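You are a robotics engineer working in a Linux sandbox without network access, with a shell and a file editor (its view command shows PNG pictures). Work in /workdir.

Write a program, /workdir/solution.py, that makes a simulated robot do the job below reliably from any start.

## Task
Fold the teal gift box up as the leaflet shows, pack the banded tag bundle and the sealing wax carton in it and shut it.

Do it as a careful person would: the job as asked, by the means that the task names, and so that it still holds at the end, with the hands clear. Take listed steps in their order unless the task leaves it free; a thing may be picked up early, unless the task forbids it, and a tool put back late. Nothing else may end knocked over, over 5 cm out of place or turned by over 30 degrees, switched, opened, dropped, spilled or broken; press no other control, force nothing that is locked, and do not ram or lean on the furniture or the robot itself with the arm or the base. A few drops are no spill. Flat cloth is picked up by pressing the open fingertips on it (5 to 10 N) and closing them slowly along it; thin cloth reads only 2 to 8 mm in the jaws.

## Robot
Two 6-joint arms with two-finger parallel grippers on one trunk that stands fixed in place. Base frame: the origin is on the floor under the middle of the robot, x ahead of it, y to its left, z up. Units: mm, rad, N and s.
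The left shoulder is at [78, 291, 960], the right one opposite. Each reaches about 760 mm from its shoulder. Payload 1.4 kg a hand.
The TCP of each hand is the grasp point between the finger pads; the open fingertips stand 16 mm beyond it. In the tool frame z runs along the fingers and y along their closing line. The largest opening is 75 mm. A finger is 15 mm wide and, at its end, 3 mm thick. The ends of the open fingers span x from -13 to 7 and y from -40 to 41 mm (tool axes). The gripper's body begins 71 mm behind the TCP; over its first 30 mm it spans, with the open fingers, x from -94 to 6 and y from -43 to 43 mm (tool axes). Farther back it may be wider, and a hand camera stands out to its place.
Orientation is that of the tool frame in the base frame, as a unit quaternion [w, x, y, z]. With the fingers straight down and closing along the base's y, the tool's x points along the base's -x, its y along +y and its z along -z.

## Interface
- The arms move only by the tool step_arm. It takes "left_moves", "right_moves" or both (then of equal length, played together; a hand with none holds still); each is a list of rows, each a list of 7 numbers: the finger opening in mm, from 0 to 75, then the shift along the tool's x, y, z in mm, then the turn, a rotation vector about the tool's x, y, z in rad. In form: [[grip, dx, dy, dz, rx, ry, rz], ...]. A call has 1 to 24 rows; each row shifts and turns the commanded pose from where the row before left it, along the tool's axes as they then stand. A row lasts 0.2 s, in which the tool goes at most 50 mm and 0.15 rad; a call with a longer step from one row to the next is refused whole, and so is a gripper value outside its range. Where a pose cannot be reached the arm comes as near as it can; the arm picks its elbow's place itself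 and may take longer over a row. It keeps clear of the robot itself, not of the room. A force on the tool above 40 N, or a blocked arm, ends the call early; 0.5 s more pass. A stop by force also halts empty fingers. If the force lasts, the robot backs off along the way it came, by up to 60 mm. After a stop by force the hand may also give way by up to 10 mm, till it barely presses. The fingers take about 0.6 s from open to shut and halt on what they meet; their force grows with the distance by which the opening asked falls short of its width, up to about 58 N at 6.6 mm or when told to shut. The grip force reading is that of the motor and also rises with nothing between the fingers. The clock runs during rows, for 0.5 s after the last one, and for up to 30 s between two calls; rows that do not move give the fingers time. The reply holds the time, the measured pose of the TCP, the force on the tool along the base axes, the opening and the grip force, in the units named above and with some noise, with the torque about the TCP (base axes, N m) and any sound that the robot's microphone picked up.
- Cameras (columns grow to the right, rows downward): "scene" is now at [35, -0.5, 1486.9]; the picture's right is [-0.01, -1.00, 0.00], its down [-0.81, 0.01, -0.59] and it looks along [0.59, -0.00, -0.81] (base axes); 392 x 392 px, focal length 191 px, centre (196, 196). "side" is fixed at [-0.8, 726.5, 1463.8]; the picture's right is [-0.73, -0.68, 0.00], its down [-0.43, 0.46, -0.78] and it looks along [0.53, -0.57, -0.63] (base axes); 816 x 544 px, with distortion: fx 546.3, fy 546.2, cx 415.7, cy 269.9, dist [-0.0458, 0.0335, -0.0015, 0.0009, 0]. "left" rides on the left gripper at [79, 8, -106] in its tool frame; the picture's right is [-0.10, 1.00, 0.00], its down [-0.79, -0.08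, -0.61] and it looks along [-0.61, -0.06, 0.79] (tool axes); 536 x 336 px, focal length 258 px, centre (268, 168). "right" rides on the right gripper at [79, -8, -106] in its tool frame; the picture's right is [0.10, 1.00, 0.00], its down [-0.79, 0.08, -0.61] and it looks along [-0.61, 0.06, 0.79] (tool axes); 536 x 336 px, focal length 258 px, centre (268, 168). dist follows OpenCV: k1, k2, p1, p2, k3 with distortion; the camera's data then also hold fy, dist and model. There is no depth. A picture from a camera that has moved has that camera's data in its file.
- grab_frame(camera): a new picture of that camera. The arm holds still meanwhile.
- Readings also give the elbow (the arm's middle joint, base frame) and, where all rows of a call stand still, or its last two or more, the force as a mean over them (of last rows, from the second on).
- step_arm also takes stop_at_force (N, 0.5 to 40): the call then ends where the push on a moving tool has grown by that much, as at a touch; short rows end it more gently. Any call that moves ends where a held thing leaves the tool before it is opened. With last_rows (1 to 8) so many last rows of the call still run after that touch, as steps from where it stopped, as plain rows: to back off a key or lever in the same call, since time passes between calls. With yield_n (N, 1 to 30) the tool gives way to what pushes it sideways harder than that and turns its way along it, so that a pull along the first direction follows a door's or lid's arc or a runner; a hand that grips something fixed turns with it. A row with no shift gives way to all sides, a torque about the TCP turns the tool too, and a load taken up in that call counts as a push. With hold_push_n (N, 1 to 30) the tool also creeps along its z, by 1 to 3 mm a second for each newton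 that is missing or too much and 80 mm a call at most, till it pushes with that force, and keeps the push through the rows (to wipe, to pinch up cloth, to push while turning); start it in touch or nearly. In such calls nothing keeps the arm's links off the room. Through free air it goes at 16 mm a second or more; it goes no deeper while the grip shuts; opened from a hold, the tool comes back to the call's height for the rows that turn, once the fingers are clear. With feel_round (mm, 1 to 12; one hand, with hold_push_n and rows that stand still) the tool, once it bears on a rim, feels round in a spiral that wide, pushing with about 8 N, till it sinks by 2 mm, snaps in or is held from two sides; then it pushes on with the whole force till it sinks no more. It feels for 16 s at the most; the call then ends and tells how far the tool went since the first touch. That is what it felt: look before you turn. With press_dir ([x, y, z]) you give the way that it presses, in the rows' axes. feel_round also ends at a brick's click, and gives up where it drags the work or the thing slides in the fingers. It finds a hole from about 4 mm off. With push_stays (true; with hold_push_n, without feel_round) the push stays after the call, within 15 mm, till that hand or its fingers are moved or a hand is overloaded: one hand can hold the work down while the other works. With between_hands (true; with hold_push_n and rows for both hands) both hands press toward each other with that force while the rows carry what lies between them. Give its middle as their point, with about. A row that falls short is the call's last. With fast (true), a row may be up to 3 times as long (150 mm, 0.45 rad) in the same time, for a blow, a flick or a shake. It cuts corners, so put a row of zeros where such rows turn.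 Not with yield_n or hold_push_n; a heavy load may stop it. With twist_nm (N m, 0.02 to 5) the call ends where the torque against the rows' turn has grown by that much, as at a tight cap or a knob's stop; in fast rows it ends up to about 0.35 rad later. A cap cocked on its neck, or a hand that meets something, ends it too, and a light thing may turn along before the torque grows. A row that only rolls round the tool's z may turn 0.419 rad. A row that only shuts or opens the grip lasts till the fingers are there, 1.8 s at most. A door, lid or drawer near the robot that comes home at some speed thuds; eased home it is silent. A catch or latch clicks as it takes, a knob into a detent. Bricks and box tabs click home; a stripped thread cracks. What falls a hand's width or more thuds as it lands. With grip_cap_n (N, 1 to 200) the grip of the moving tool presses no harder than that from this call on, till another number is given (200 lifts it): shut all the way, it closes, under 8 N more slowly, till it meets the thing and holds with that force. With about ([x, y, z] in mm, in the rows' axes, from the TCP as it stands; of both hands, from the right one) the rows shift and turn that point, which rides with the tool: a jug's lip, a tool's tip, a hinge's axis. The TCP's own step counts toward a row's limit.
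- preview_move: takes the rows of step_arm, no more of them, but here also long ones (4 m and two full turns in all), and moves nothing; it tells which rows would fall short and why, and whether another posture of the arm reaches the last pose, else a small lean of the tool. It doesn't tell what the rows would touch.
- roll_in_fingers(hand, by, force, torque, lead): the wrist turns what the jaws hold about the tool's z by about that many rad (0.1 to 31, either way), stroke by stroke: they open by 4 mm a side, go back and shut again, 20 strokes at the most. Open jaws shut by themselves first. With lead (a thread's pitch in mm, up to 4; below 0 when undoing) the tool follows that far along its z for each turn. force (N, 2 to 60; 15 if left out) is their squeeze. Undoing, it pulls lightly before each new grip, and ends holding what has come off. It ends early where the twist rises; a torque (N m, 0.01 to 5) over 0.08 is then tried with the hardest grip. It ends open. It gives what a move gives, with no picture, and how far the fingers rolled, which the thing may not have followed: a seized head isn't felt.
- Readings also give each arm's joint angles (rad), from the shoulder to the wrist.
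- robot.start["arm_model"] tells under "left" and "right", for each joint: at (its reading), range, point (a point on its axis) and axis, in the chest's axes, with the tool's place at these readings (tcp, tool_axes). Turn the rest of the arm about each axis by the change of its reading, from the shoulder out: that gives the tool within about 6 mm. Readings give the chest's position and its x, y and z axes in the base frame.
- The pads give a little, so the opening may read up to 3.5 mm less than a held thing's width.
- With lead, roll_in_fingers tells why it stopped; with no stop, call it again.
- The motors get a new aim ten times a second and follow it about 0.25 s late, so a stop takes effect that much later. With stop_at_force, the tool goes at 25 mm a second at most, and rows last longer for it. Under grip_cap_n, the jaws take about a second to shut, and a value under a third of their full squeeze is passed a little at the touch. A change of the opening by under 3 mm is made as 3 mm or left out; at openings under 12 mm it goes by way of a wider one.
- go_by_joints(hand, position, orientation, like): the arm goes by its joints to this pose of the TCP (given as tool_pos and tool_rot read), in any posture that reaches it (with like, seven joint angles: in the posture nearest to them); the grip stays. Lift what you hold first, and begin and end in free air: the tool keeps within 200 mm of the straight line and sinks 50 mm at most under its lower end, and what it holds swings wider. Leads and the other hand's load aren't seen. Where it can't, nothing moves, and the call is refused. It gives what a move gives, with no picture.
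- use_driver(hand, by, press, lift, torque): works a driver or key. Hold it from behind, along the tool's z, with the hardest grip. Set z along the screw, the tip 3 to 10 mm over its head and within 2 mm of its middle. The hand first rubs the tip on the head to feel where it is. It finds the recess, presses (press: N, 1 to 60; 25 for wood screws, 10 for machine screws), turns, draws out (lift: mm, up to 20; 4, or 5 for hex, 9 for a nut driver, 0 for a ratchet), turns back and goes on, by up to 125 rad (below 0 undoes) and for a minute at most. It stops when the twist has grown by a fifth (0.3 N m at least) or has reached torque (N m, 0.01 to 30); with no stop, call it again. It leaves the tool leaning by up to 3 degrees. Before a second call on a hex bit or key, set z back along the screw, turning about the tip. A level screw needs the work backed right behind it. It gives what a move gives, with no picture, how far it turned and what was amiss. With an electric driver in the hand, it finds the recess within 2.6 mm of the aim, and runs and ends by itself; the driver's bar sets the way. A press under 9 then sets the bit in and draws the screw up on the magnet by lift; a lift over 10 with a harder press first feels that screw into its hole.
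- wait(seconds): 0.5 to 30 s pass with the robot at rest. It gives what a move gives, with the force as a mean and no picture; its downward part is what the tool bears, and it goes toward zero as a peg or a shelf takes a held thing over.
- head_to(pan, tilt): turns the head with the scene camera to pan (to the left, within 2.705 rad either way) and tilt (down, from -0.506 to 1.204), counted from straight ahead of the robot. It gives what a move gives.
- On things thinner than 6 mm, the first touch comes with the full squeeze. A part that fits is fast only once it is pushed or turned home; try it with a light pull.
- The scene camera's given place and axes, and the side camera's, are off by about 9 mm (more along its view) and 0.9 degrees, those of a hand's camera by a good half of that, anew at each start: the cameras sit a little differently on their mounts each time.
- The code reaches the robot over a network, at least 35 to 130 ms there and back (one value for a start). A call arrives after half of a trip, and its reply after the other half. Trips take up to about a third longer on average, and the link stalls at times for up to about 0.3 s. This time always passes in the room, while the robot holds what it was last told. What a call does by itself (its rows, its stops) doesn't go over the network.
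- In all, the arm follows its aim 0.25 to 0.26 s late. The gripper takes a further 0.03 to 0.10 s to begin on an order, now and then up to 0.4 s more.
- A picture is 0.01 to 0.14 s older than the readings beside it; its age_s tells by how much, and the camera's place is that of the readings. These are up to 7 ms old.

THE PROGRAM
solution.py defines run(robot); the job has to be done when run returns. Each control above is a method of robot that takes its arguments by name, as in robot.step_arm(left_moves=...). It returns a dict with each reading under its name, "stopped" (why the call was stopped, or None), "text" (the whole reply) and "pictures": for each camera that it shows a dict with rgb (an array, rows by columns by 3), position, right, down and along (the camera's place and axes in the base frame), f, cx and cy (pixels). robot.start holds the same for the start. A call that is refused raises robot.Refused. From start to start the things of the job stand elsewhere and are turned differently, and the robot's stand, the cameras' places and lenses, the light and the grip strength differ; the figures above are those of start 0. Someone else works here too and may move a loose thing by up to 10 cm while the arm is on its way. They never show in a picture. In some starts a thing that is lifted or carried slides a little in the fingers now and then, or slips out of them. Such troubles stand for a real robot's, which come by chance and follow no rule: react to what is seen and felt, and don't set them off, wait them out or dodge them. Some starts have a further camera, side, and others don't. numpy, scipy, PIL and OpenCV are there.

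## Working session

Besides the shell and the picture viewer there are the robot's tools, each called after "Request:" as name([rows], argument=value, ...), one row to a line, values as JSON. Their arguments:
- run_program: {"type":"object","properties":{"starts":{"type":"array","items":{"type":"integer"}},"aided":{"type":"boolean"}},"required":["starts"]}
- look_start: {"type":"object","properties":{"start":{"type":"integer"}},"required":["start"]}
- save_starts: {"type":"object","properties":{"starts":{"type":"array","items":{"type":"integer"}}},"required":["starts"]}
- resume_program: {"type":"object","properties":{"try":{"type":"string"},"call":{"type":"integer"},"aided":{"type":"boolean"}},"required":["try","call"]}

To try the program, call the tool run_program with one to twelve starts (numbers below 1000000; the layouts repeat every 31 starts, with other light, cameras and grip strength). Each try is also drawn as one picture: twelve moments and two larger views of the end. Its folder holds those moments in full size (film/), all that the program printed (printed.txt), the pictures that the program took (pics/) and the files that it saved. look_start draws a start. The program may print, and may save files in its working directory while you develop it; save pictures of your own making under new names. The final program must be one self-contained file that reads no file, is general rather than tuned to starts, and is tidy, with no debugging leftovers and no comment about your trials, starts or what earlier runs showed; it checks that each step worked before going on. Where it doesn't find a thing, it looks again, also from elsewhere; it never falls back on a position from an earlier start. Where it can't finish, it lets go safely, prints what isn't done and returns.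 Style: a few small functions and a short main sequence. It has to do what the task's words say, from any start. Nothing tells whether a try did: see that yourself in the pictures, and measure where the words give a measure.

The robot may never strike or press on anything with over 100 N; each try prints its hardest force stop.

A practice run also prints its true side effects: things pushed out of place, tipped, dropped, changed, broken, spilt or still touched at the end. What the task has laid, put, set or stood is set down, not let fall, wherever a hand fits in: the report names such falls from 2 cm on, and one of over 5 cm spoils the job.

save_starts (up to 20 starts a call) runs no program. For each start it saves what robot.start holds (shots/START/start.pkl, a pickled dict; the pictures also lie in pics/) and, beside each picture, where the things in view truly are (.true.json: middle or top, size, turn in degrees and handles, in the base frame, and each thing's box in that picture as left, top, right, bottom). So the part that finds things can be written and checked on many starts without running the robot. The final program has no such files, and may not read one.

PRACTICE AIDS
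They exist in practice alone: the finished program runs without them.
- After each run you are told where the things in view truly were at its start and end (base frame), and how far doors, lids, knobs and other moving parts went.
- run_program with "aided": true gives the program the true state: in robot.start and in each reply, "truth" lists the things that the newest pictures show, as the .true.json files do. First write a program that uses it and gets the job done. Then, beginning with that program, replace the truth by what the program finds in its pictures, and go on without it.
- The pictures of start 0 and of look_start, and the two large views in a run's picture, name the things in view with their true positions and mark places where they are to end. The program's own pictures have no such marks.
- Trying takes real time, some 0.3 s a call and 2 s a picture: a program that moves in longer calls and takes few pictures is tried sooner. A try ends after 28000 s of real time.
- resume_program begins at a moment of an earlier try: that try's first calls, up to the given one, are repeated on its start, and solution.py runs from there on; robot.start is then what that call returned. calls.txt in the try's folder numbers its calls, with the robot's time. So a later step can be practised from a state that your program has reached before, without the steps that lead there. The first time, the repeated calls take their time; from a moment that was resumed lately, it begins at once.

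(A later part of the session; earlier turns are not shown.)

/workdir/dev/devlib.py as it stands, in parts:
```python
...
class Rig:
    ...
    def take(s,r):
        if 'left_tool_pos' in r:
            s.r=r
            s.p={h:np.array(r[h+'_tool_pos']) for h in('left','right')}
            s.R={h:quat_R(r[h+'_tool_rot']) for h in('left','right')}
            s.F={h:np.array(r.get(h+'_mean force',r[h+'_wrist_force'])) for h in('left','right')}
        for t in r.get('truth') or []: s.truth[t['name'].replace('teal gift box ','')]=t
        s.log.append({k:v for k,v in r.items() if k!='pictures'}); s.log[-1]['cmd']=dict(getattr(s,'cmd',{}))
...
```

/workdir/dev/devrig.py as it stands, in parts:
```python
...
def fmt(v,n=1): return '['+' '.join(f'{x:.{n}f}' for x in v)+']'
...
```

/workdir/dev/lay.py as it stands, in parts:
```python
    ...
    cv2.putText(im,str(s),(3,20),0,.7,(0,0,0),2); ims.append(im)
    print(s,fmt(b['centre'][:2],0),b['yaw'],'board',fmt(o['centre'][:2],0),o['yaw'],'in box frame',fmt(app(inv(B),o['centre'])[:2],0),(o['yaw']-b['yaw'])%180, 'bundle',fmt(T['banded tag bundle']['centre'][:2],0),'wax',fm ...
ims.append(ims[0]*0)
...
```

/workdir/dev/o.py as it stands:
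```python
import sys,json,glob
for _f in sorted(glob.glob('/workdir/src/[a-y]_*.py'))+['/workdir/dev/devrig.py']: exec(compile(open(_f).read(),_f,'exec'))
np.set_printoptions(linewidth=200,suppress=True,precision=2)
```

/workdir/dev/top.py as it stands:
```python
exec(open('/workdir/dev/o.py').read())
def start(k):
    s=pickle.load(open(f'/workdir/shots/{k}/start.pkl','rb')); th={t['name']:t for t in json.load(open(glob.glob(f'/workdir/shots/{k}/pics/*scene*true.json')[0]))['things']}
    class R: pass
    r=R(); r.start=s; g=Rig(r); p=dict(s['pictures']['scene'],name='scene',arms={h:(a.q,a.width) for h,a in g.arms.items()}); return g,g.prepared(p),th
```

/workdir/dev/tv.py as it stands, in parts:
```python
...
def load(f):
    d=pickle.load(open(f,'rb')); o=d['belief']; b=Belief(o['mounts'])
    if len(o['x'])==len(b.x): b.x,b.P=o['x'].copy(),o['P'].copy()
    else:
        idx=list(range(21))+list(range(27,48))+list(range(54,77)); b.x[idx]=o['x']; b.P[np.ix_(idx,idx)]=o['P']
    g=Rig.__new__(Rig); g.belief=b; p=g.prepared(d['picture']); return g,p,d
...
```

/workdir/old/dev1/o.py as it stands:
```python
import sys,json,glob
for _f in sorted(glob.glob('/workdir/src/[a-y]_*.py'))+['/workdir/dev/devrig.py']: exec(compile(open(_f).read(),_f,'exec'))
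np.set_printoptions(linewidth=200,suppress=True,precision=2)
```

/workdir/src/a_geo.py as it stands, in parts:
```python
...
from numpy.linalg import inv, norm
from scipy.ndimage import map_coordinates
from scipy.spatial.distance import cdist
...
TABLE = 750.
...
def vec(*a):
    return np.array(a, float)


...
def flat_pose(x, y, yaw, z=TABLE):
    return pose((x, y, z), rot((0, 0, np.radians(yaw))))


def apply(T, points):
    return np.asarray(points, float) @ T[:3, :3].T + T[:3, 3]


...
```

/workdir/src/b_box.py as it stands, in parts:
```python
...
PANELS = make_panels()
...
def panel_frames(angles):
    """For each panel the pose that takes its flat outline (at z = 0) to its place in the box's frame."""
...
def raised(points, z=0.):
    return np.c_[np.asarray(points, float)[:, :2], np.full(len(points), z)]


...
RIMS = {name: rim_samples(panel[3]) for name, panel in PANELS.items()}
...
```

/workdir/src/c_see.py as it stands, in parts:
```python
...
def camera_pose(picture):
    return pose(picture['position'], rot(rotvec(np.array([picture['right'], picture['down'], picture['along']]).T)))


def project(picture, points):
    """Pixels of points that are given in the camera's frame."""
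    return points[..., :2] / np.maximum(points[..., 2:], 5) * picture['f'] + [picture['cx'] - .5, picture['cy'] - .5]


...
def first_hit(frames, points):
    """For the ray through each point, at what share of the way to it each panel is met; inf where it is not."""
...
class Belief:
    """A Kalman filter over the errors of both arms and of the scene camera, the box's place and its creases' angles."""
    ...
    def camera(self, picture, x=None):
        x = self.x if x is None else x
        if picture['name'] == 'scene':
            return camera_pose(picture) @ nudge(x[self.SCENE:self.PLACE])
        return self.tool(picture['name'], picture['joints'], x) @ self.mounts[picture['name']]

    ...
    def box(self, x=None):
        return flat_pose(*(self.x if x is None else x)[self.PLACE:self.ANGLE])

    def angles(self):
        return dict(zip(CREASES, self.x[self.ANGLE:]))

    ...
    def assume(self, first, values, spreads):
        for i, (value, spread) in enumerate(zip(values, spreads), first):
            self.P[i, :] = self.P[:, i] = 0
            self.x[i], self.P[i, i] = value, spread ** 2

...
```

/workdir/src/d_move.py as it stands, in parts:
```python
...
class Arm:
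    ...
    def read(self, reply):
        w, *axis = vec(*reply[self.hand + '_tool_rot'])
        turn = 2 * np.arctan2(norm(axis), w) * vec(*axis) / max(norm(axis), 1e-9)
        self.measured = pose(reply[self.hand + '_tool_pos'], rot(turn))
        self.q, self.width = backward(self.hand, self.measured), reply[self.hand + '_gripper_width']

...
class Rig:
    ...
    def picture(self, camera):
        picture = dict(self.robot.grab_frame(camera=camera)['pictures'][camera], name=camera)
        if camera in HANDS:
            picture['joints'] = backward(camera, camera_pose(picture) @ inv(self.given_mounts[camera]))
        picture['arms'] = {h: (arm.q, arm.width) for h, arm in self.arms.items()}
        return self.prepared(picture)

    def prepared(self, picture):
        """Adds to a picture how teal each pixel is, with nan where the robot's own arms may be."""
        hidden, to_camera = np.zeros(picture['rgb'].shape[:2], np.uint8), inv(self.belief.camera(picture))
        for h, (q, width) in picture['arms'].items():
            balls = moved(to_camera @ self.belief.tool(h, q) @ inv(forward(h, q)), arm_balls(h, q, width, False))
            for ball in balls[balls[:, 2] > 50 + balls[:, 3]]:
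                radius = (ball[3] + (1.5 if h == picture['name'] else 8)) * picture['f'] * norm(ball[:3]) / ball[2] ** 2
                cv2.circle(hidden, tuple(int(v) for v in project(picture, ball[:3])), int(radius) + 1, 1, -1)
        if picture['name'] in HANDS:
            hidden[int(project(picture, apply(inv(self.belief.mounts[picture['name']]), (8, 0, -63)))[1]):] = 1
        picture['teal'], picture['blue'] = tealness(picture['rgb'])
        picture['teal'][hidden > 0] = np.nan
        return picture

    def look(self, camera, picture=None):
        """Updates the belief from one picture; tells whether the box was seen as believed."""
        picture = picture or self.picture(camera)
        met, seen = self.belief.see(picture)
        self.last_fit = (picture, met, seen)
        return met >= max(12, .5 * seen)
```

View /workdir/v/a.png

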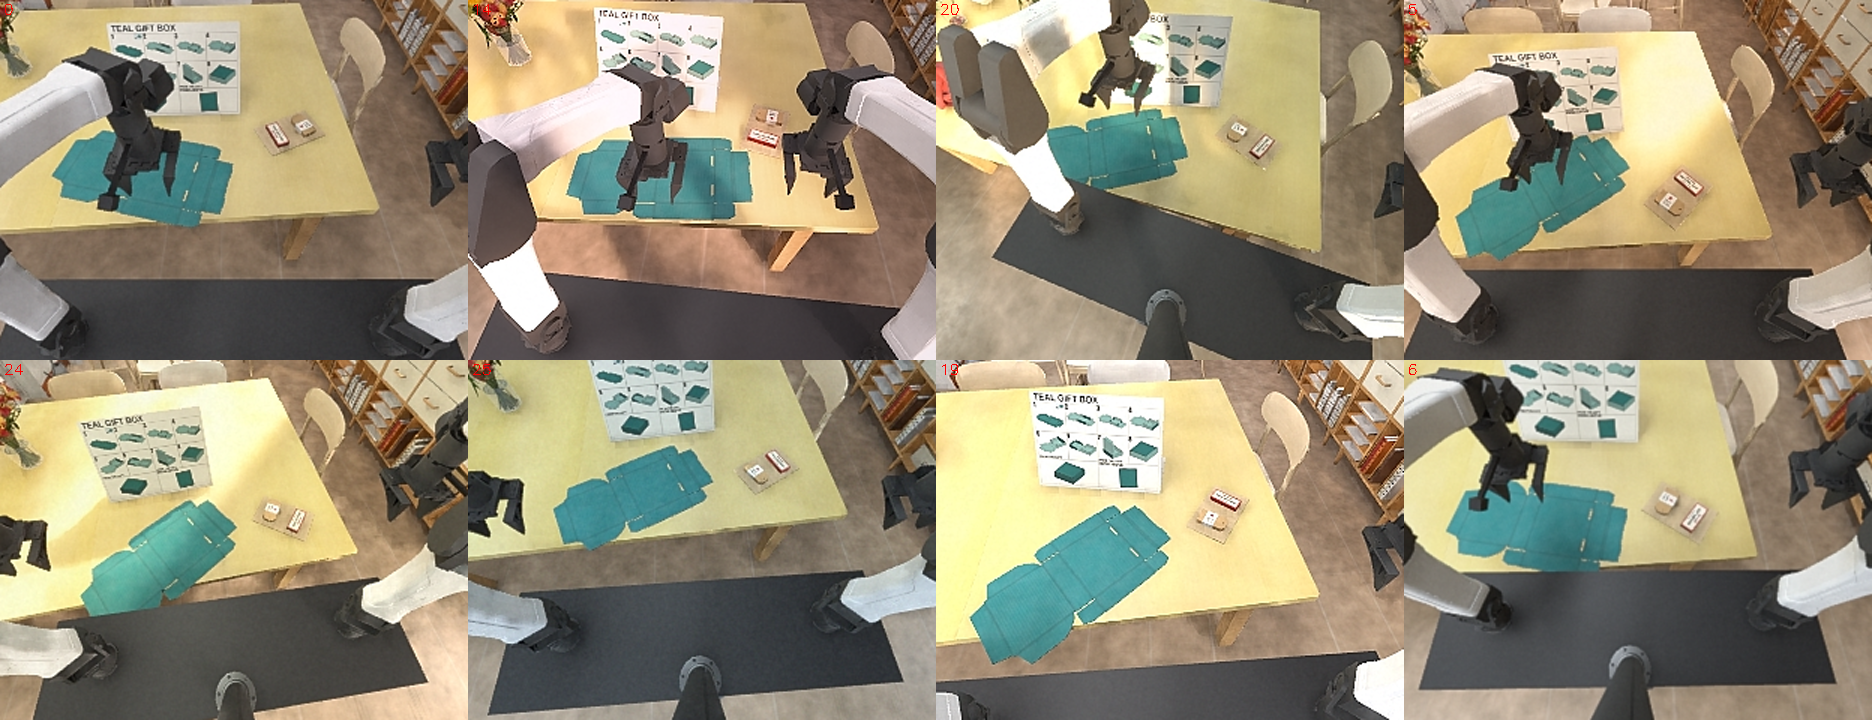

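```bash
cd /workdir; cat > src/e_find.py <<'E'


# ---------------------------------------------------------------- finding things

def seen_at(rig, picture, image, points, outside=np.nan):
    """The values of an image at the pixels that show these points of the base frame."""
    pixels = project(picture, apply(inv(rig.belief.camera(picture)), points))
    return map_coordinates(image, [pixels[..., 1], pixels[..., 0]], order=1, cval=outside)


def best_place(rig, picture, image, inner, outer, *ranges):
    """The (x, y, yaw) at which an image is highest at the inner points and lowest at the outer ones, with that contrast."""
    shifts, best = raised(list(product(*ranges[:2])), TABLE), (-np.inf, None)
    for yaw in ranges[2]:
        values = seen_at(rig, picture, image, shifts[:, None] + apply(flat_pose(0, 0, yaw, 0), np.vstack([inner, outer])), 0)
        scores = values[:, :len(inner)].mean(1) - values[:, len(inner):].mean(1)
        if scores.max() > best[0]:
            best = (scores.max(), vec(*shifts[scores.argmax(), :2], yaw))
    return best


def find_box(rig, picture, middle, reach):
    """Searches a scene picture for the box, folded as it is believed to be."""
    frames = panel_frames(rig.belief.angles())
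    inner = np.vstack([apply(frames[name], raised(.85 * rim[::8, :2] + .15 * rim[:, :2].mean(0))) for name, rim in RIMS.items()])
    T = inv(rig.belief.camera(picture)) @ flat_pose(*middle)
    ring = raised([(u, v) for u in range(-190, 191, 18) for v in range(-240, 391, 18)])
    met = [np.isfinite(first_hit({name: T @ F for name, F in frames.items()}, apply(T, ring + (*step, 0))).min(0))
           for step in ((0, 0), (28, 0), (-28, 0), (0, 28), (0, -28))]
    teal = np.where(np.isnan(picture['teal']), .4, picture['teal'] > .14)
    ranges = [np.arange(m - r, m + r + 1, step) for m, r, step in zip(middle, reach, (14, 14, 6))]
    contrast, place = best_place(rig, picture, teal, inner, ring[~met[0] & np.any(met[1:], 0)], *ranges)
    if contrast > .35:
        rig.belief.assume(Belief.PLACE, place, (14, 14, 4))
    return contrast > .35 and rig.look('scene', picture)


class Table:
    """Where the table's near edge runs and where its top is free, from a scene picture of the flat blank."""
    CELL, CORNER, SHAPE = 5, vec(100, -600), (160, 280)

    def __init__(self, rig, picture):
        cells = raised(self.CORNER + self.CELL * np.indices(self.SHAPE).reshape(2, -1).T, TABLE)
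        r, g, b, teal = (seen_at(rig, picture, image, cells).reshape(self.SHAPE)
                         for image in (*cv2.split(picture['rgb'].astype(np.float32)), picture['teal']))
        blank = np.zeros(self.SHAPE, np.uint8)
        for _, _, _, outline in PANELS.values():
            cv2.fillConvexPoly(blank, np.round(self.index(apply(rig.belief.box(), raised(outline)))[:, ::-1]).astype(np.int32), 1)
        away, yellow = distance_transform_edt(blank == 0) * self.CELL, (2 * g - r - b) / (r + g + 20)
        usual = np.nanpercentile(yellow[(away > 15) & (away < 60) & (teal < 0)], 70)
        self.bare = (teal < .05) & ((yellow > .55 * usual) | (np.minimum(r, g) > 246))
        self.edge = self.near_edge(binary_opening(self.bare, np.ones((4, 4))), away > 15)
        taken = ~self.bare & (away > 15) & np.isfinite(teal) & (self.inside(cells).reshape(self.SHAPE) > 20)
        self.free = distance_transform_edt(~binary_opening(taken, np.ones((3, 3)))) * self.CELL

    def index(self, points):
        return (points[..., :2] - self.CORNER) / self.CELL

    def near_edge(self, bare, uncovered):
        """The line x = a + b y on which most columns of the map begin to be table."""
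        first, columns = bare.argmax(0), np.arange(self.SHAPE[1])
        ok = bare.any(0) & uncovered[np.maximum(first - 1, 0), columns]
        x, y = (self.CORNER + self.CELL * np.c_[first, columns][ok]).T
        lines = product(np.arange(120, 500, 3), np.linspace(-.25, .25, 51))
        return max(lines, key=lambda line: (abs(x - line[0] - line[1] * y) < 6).sum())

    def inside(self, points):
        """How far points lie beyond the near edge."""
        return points[..., 0] - self.edge[0] - self.edge[1] * points[..., 1]

    def room(self, points):
        """How far points lie from other things."""
        return map_coordinates(self.free, np.moveaxis(self.index(points), -1, 0), order=1, mode='nearest')
E
python3 - <<'E'
s=open('/workdir/src/a_geo.py').read()
s=s.replace("from scipy.ndimage import map_coordinates","from scipy.ndimage import binary_opening, distance_transform_edt, map_coordinates")
open('/workdir/src/a_geo.py','w').write(s)
s=open('/workdir/src/d_move.py').read()
s=s.replace("""(8, 0, -63)))[1]):] = 1
""","""(8, 0, -63)))[1]):] = 1
        else:
            platform = apply(to_camera, [(x, y, 860) for x, y in ((160, 416), (160, -416), (0, -416), (0, 416))])
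            cv2.fillConvexPoly(hidden, project(picture, platform).astype(np.int32), 1)
""")
open('/workdir/src/d_move.py','w').write(s)
E
cat > /tmp/t.py <<'E'
exec(open('/workdir/dev/top.py').read())
ims=[]; L=pickle.load(open('/workdir/v/layouts.pkl','rb')); out={}
for k in range(31):
    g,p,th=start(k); t=time.time(); ok=find_box(g,p,(450,170,5),(190,210,54)); t1=time.time()-t; T=Table(g,p); b=th['teal gift box']
    print(k,ok,f'{t1:.1f}s {time.time()-t-t1:.1f}s',f'{g.last_fit[1]:.0f}/{g.last_fit[2]}',fmt(g.belief.place-(*b['centre'][:2],b['yaw'])),fmt(T.edge,2),L[k]['edge'][0]); out[k]=(vars(T),g.belief.place.copy(),th)
    cells=raised(T.CORNER+5*np.indices(T.SHAPE).reshape(2,-1).T,TABLE); im=np.dstack([seen_at(g,p,p['rgb'][...,c].astype(np.float32),cells,0).reshape(T.SHAPE) for c in(2,1,0)])
    im[T.free==0]=im[T.free==0]*.5+(0,0,127); im[abs(T.inside(cells).reshape(T.SHAPE))<3]=(255,0,0); im=np.ascontiguousarray(im[::-1,::-1]).astype(np.uint8); cv2.putText(im,str(k),(3,14),0,.5,(0,255,0),1); ims.append(im)
pickle.dump(out,open('/workdir/v/tables.pkl','wb'))
ims+= [ims[0]*0]*5
cv2.imwrite('/workdir/v/a.png',np.vstack([np.hstack(ims[i:i+6]) for i in range(0,36,6)]))
E
python3 /tmp/t.py
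```

```text
0 True 0.7s 0.0s 181/186 [26.1 8.3 -0.4] [366.00 -0.06] 362
1 True 0.6s 0.0s 335/346 [-0.4 -13.4 -0.0] [294.00 -0.06] 290
2 True 0.6s 0.0s 261/272 [6.4 -3.0 -0.3] [261.00 -0.02] 238
3 True 0.6s 0.0s 221/231 [-7.3 -3.0 -0.7] [234.00 -0.05] 230
4 True 0.6s 0.0s 231/239 [8.3 5.5 0.3] [264.00 -0.08] 268
5 True 0.6s 0.0s 228/247 [-2.5 21.1 -0.5] [249.00 -0.05] 244
6 True 0.6s 0.0s 174/179 [-1.7 14.1 0.2] [201.00 -0.06] 196
7 True 0.6s 0.0s 273/279 [4.8 6.1 0.2] [252.00 -0.06] 254
8 True 0.6s 0.0s 340/349 [0.6 8.2 0.2] [246.00 -0.06] 182
9 True 0.6s 0.0s 318/329 [2.5 1.4 0.8] [204.00 -0.05] 194
10 True 0.6s 0.0s 193/199 [-6.3 -6.7 -0.0] [198.00 -0.02] 188
11 True 0.6s 0.0s 238/244 [1.7 4.6 0.8] [309.00 -0.08] 310
12 True 0.6s 0.0s 238/246 [14.5 1.3 1.2] [264.00 -0.07] 204
13 True 0.6s 0.0s 217/227 [20.1 9.3 0.7] [273.00 -0.08] 210
14 True 0.6s 0.0s 212/219 [-1.3 4.0 0.5] [345.00 -0.07] 346
15 True 0.6s 0.0s 276/282 [11.3 -1.3 0.9] [309.00 -0.07] 306
16 True 0.6s 0.1s 338/348 [17.5 -1.1 0.4] [273.00 -0.06] 258
17 True 0.6s 0.0s 242/246 [-8.0 2.8 0.4] [288.00 -0.07] 278
18 True 0.8s 0.1s 336/347 [22.6 7.8 0.7] [273.00 -0.08] 274
19 True 0.7s 0.0s 344/352 [2.8 6.2 0.2] [303.00 -0.07] 288
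20 True 0.7s 0.0s 174/181 [-2.0 6.9 -0.2] [204.00 -0.02] 194
21 True 0.6s 0.1s 338/348 [21.6 5.1 1.1] [312.00 -0.07] 302
22 True 0.6s 0.0s 334/351 [3.7 6.5 1.5] [255.00 -0.08] 244
23 True 0.6s 0.0s 339/349 [15.2 -0.5 0.2] [402.00 -0.07] 400
24 True 0.6s 0.0s 261/274 [-9.4 3.9 -0.1] [237.00 -0.06] 178
25 True 0.6s 0.0s 340/350 [6.8 1.3 -0.7] [339.00 -0.05] 328
26 True 0.6s 0.0s 335/351 [9.3 8.8 -0.4] [351.00 -0.06] 340
27 True 0.6s 0.1s 340/350 [11.8 -13.0 -0.4] [351.00 -0.05] 338
28 True 0.8s 0.1s 170/173 [-11.6 7.6 0.2] [234.00 -0.07] 238
29 True 0.7s 0.0s 338/347 [7.8 5.9 0.3] [249.00 -0.06] 198
30 True 0.9s 0.1s 238/246 [7.5 2.9 0.2] [210.00 -0.04] 202
```

View /workdir/v/a.png

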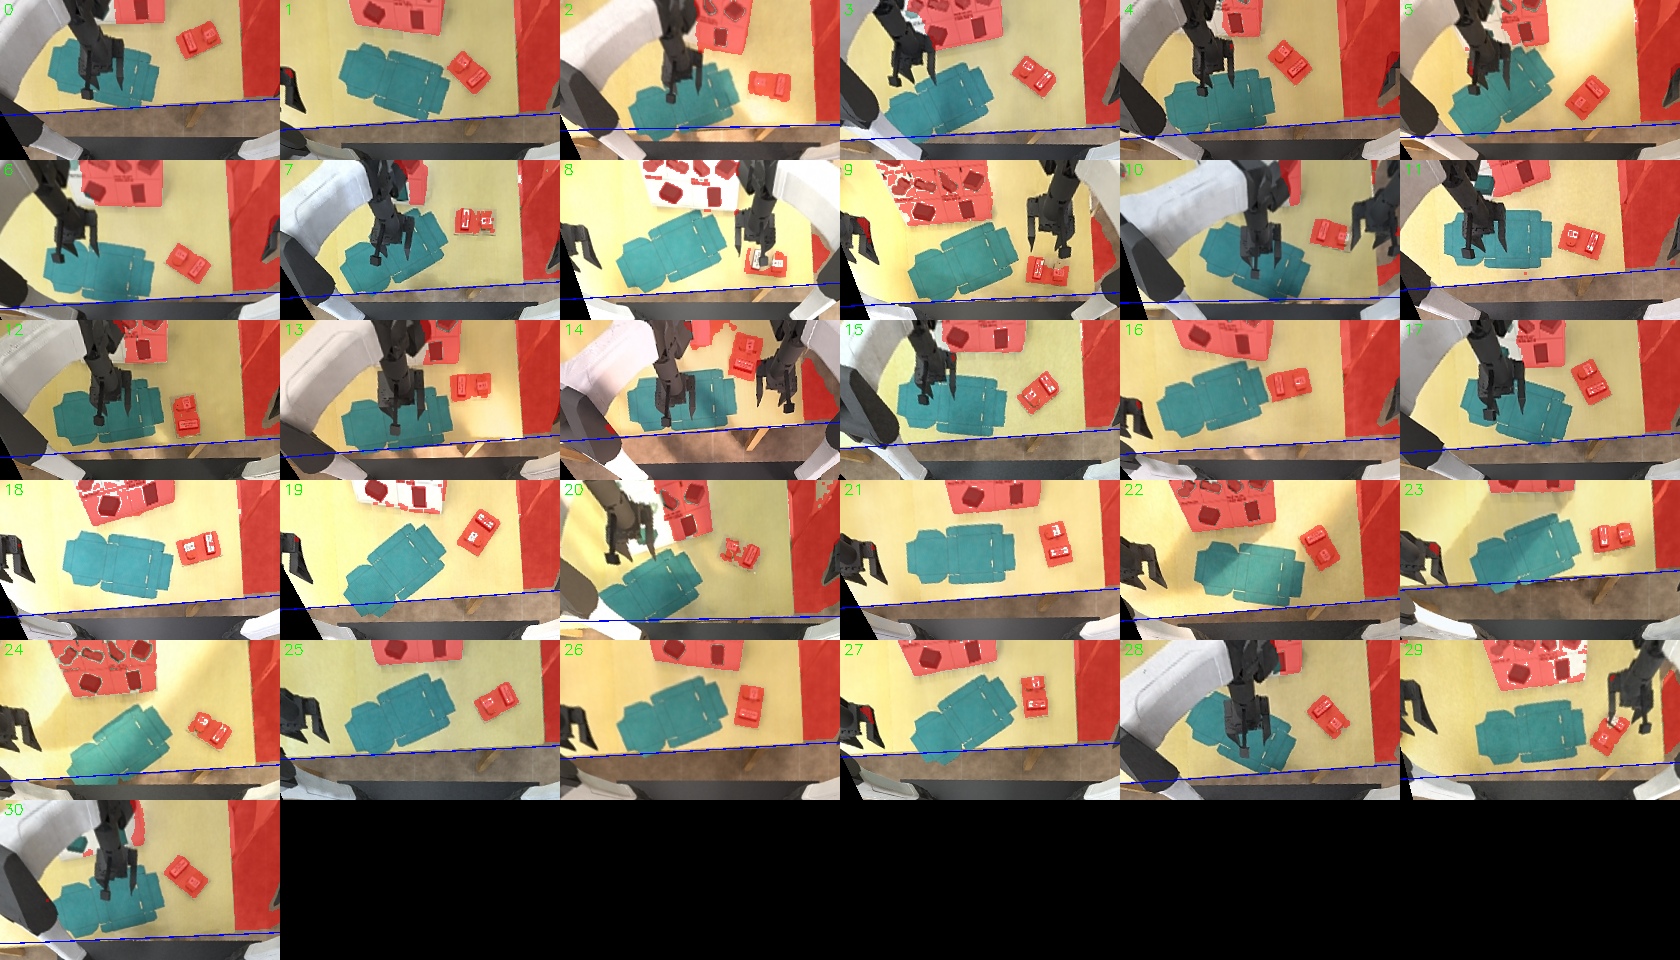

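```bash
cd /workdir; for r in 022_start12 022_start43 022_start74 023_start12 025_start12 036_start12 037_start12 039_start12 040_start12; do echo == $r; grep -E "tilt|g[0-9]+/|more|close|carry|stopp" runs/$r/printed.txt | cut -c1-150; done; cat runs/022_start12/solution.py | tail -12 | cut -c1-200
```

```text
== 022_start12
   !20 stopp: stopped in row 8 (left hand): the force on the tool passed its limit at 40 N (the readings are 
22 34s far (40, 0, 1, 32, 48) w67 g61/15 F24 a0 | tilt g56/0 F1 a10 far=10 box[423 179 8]
   !24 stopp: stopped in row 1 (left hand): the arm was blocked (hand on something outside); the commanded po
27 50s far (0, 0, 1, 32, 48) w67 g0/44 F2 a4 | over g0/43 F7 a2 far=8 box[409 186 4]
32 65s far (0, 0, 1, 32, 48) w67 g66/16 F28 a8 | tilt g46/10 F6 a42 far=21 box[398 187 3]
37 79s far (0, 0, 1, 32, 48) w67 g66/10 F28 a21 | tilt g43/11 F7 a58 far=31 box[386 188 3]
46 99s near (-40, -10, 1, 32, 48) w67 g64/14 F28 a0 | tilt g33/0 F7 a15 near=15 box[393 190 4]
51 114s near (0, 0, 1, 32, 48) w67 g63/14 F27 a15 | tilt g45/11 F8 a52 near=26 box[399 191 4]
56 128s near (-40, 0, 1, 32, 48) w67 g62/10 F26 a26 | tilt g37/7 F7 a68 near=35 box[413 190 4]
65 147s near (0, 30, 0, 32, 48) w67 g54/10 F28 a49 | tilt g33/10 F7 a102 near=53
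== 022_start43
23 40s far wing (0, 0, 1, 32, 60) w67 g59/12 F26 a0 | tilt g23/0 F4 a18 | over g0/31 F9 a18 fw=15 box[434 182 6]
28 54s far wing (0, 0, 1, 32, 60) w66 g65/10 F26 a16 | tilt g36/12 F8 a51 fw=31 box[428 179 9]
34 72s far wing (0, 0, 1, 32, 60) w62 g51/10 F25 a46 | tilt g7/1 F4 a111 | over g10/38 F22 a134 fw=76 box[435 178 11]
43 91s flap (0, 0, 0, 32, 60) w66 g66/13 F26 a0 | tilt g35/0 F9 a22 flap=22 box[437 167 11]
48 105s flap (0, 0, 0, 32, 60) w64 g64/15 F26 a23 | tilt g34/9 F8 a61 flap=37 box[440 150 11]
   !53 stopp: stopped in row 13 (left hand): the force on the tool passed its limit at 40 N (the readings are
54 123s flap (0, 0, 0, 32, 60) w59 g27/11 F26 a85 | tilt g2/24 F3 a121 | over g3/36 F10 a145 flap=82 box[436 145 10]
== 022_start74
22 34s inner (0, 10, 1, 32, 60) w67 g66/12 F25 a0 | tilt g43/0 F2 a8 top=4 inner=3 box[424 193 8]
27 48s inner (0, 10, 1, 32, 60) w67 g68/15 F25 a6 | tilt g46/4 F6 a41 inner=6 box[422 204 8]
32 58s inner (0, 0, 1, 32, 60) w67 g67/15 F26 a11 | tilt g44/9 F7 a46 top=7 inner=8 box[420 218 8]
41 76s near wing (0, 0, 0, 32, 44) w67 g63/14 F25 a0 | tilt g31/0 F3 a21 nw=21
46 90s near wing (0, 0, 0, 32, 44) w65 g61/11 F26 a20 | tilt g35/11 F7 a59 nw=33 box[425 217 6]
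56 114s near wing (0, 0, 1, 32, 44) w61 g22/13 F21 a83 | tilt g2/20 F5 a119 | over g2/34 F10 a131 nw=74 box[428 217 5]
== 023_start12
   !69 stopp: stopped in row 12 (left hand): the force on the tool passed its limit at 41 N (the readings are
70 159s near (0, 30, 0, 38, 52) w36 g10/27 F28 a78 | over g2/34 F13 a138 near=87 nbe=-3 box[419 191 7]
79 181s far (0, 0, 1, 38, 52) w70 g10/30 F26 a85 | over g8/32 F18 a130 near=77 nbe=-1 far=73
   !83 stopp: stopped in row 7 (right hand): the arm was blocked (hand on something outside); the commanded p
   !94 stopp: stopped in row 7 (right hand): the arm was blocked (hand on something outside); the commanded p
== 025_start12
141 293s inner (0, 0, 1, 34, 52) w67 g66/13 F24 a0 | tilt g29/0 F3 a0 box[413 195 7]
146 306s inner (0, 0, 1, 34, 52) w67 g66/14 F22 a0 | tilt g38/0 F6 a7 top=6 box[412 200 7]
151 323s inner (0, 0, 1, 46, 52) w70 g70/14 F24 a7 | tilt g40/8 F5 a57 top=17 inner=3 box[410 212 7]
156 339s inner (0, 0, 1, 46, 52) w70 g69/16 F23 a20 | tilt g34/7 F8 a79 top=25 inner=10 box[408 228 6]
   !159 stopp: stopped in row 7 (left hand): the held thing left the tool; the commanded pose is now the measu
163 359s inner (0, 0, 1, 46, 52) w70 g31/15 F24 a49 | tilt g4/24 F2 a114 | over g4/32 F17 a131 top=47 inner=24 far=67 box[413 246 5]
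169 370s carry near [0, 0, 1] g2 [418 153 5] near=78 box[414 152 5]
== 036_start12
85 190s close l e[-5 5 -2] g35 far=137 ffe=-6 fbe=-6
87 194s more l e[9 4 -3] g26 far=139 ffe=-9 fbe=-9
96 207s close l e[-4 -4 -3] g34 near=130
98 210s more l e[-14 -3 -3] g25 near=138 nfe=-7 nbe=-8
== 037_start12
302 574s close l e[0 -2 -3] g34 flap=135
304 578s more l e[-0 2 -2] g26 flap=162
313 590s close l e[-9 -1 -3] g34 fw=142
315 594s more l e[-9 -3 -4] g25 fw=168
== 039_start12
377 722s carry near [0, 0, 1] g2 [431 152 1] box[426 143 0]
386 741s near wing (0, 0, 0, 36) w67 g46/12 F25 a5 | tilt g6/0 F6 a12 nw=12 flap=75 box[429 137 -1]
395 760s near wing (0, 0, 0, 36) w69 g41/20 F24 a15 | tilt g24/15 F9 a62 nw=30 box[434 129 -3]
403 773s near wing (0, 0, 0, 36) w68 g2/30 F23 a86 nw=43 box[438 128 -6]
411 790s near wing (0, 0, 1, 36) w62 g19/26 F20 a87 nw=48
417 798s close l e[-9 -4 -4] g34 nw=113
419 802s more l e[-11 -3 -4] g25 nw=129
== 040_start12
428 813s close l e[-7 -5 -5] g34 nw=123
430 817s more l e[-10 -4 -5] g24 nw=154
439 829s close l e[-1 -3 -4] g34 flap=142
441 833s more l e[-2 0 -5] g24 flap=172
    b.expect(name,SET*stops[-1],10); g.rise(hand,80); b.unsettle(2,1); g.look(hand); g.say()
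def main(g):
    b=g.belief; v=variant()%3
    begin(g); calibrate(g,LEFT); g.mark()
    if v==0:
        for name in('far','near'): fold(g,name,(0,-40,40))
    if v==1:
        PAR.update(t2=60)
        for name in('far wing','flap'): fold(g,name,(0,),80,3)
    if v==2:
        PAR.update(t2=60)
        for name in('inner','near wing'): fold(g,name,(0,),80,3)
```

```bash
cd /workdir; python3 - <<'E'
exec(open('/workdir/dev/top.py').read())
ims=[]
for k in range(31):
    g,p,th=start(k); s=pickle.load(open(f'/workdir/shots/{k}/start.pkl','rb')); a,b=th['banded tag bundle'],th['sealing wax carton']; c=(vec(*a['centre'])+b['centre'])/2
    for cam in('right','scene'):
        q=s['pictures'][cam]; X=apply(inv(camera_pose(q)),c); u,v=project(q,X)
        if cam=='right' and X[2]>0 and 60<u<476 and 40<v<230 or cam=='scene' and k in(0,5,14,19,20,25,8,24):
            r=130*q['f']/X[2]; M=np.array([[2*r/300,0,u-r],[0,2*r/300,v-r]]); im=cv2.warpAffine(q['rgb'][...,::-1],M,(300,300),flags=cv2.INTER_CUBIC|cv2.WARP_INVERSE_MAP); cv2.putText(im,f'{k}{cam[0]}',(3,14),0,.5,(0,0,255),1); ims.append(im)
for f in('025_start12/look141','025_start12/look175','034_start12/look177','025_start12/look129'):
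    im=pickle.load(open(f'/workdir/runs/{f}.pkl','rb'))['picture']['rgb'][:300,:300,::-1]; ims.append(im)
while len(ims)%6: ims.append(ims[0]*0)
cv2.imwrite('/workdir/v/a.png',np.vstack([np.hstack(ims[i:i+6]) for i in range(0,len(ims),6)]))
E
```

```text
(no output)
```

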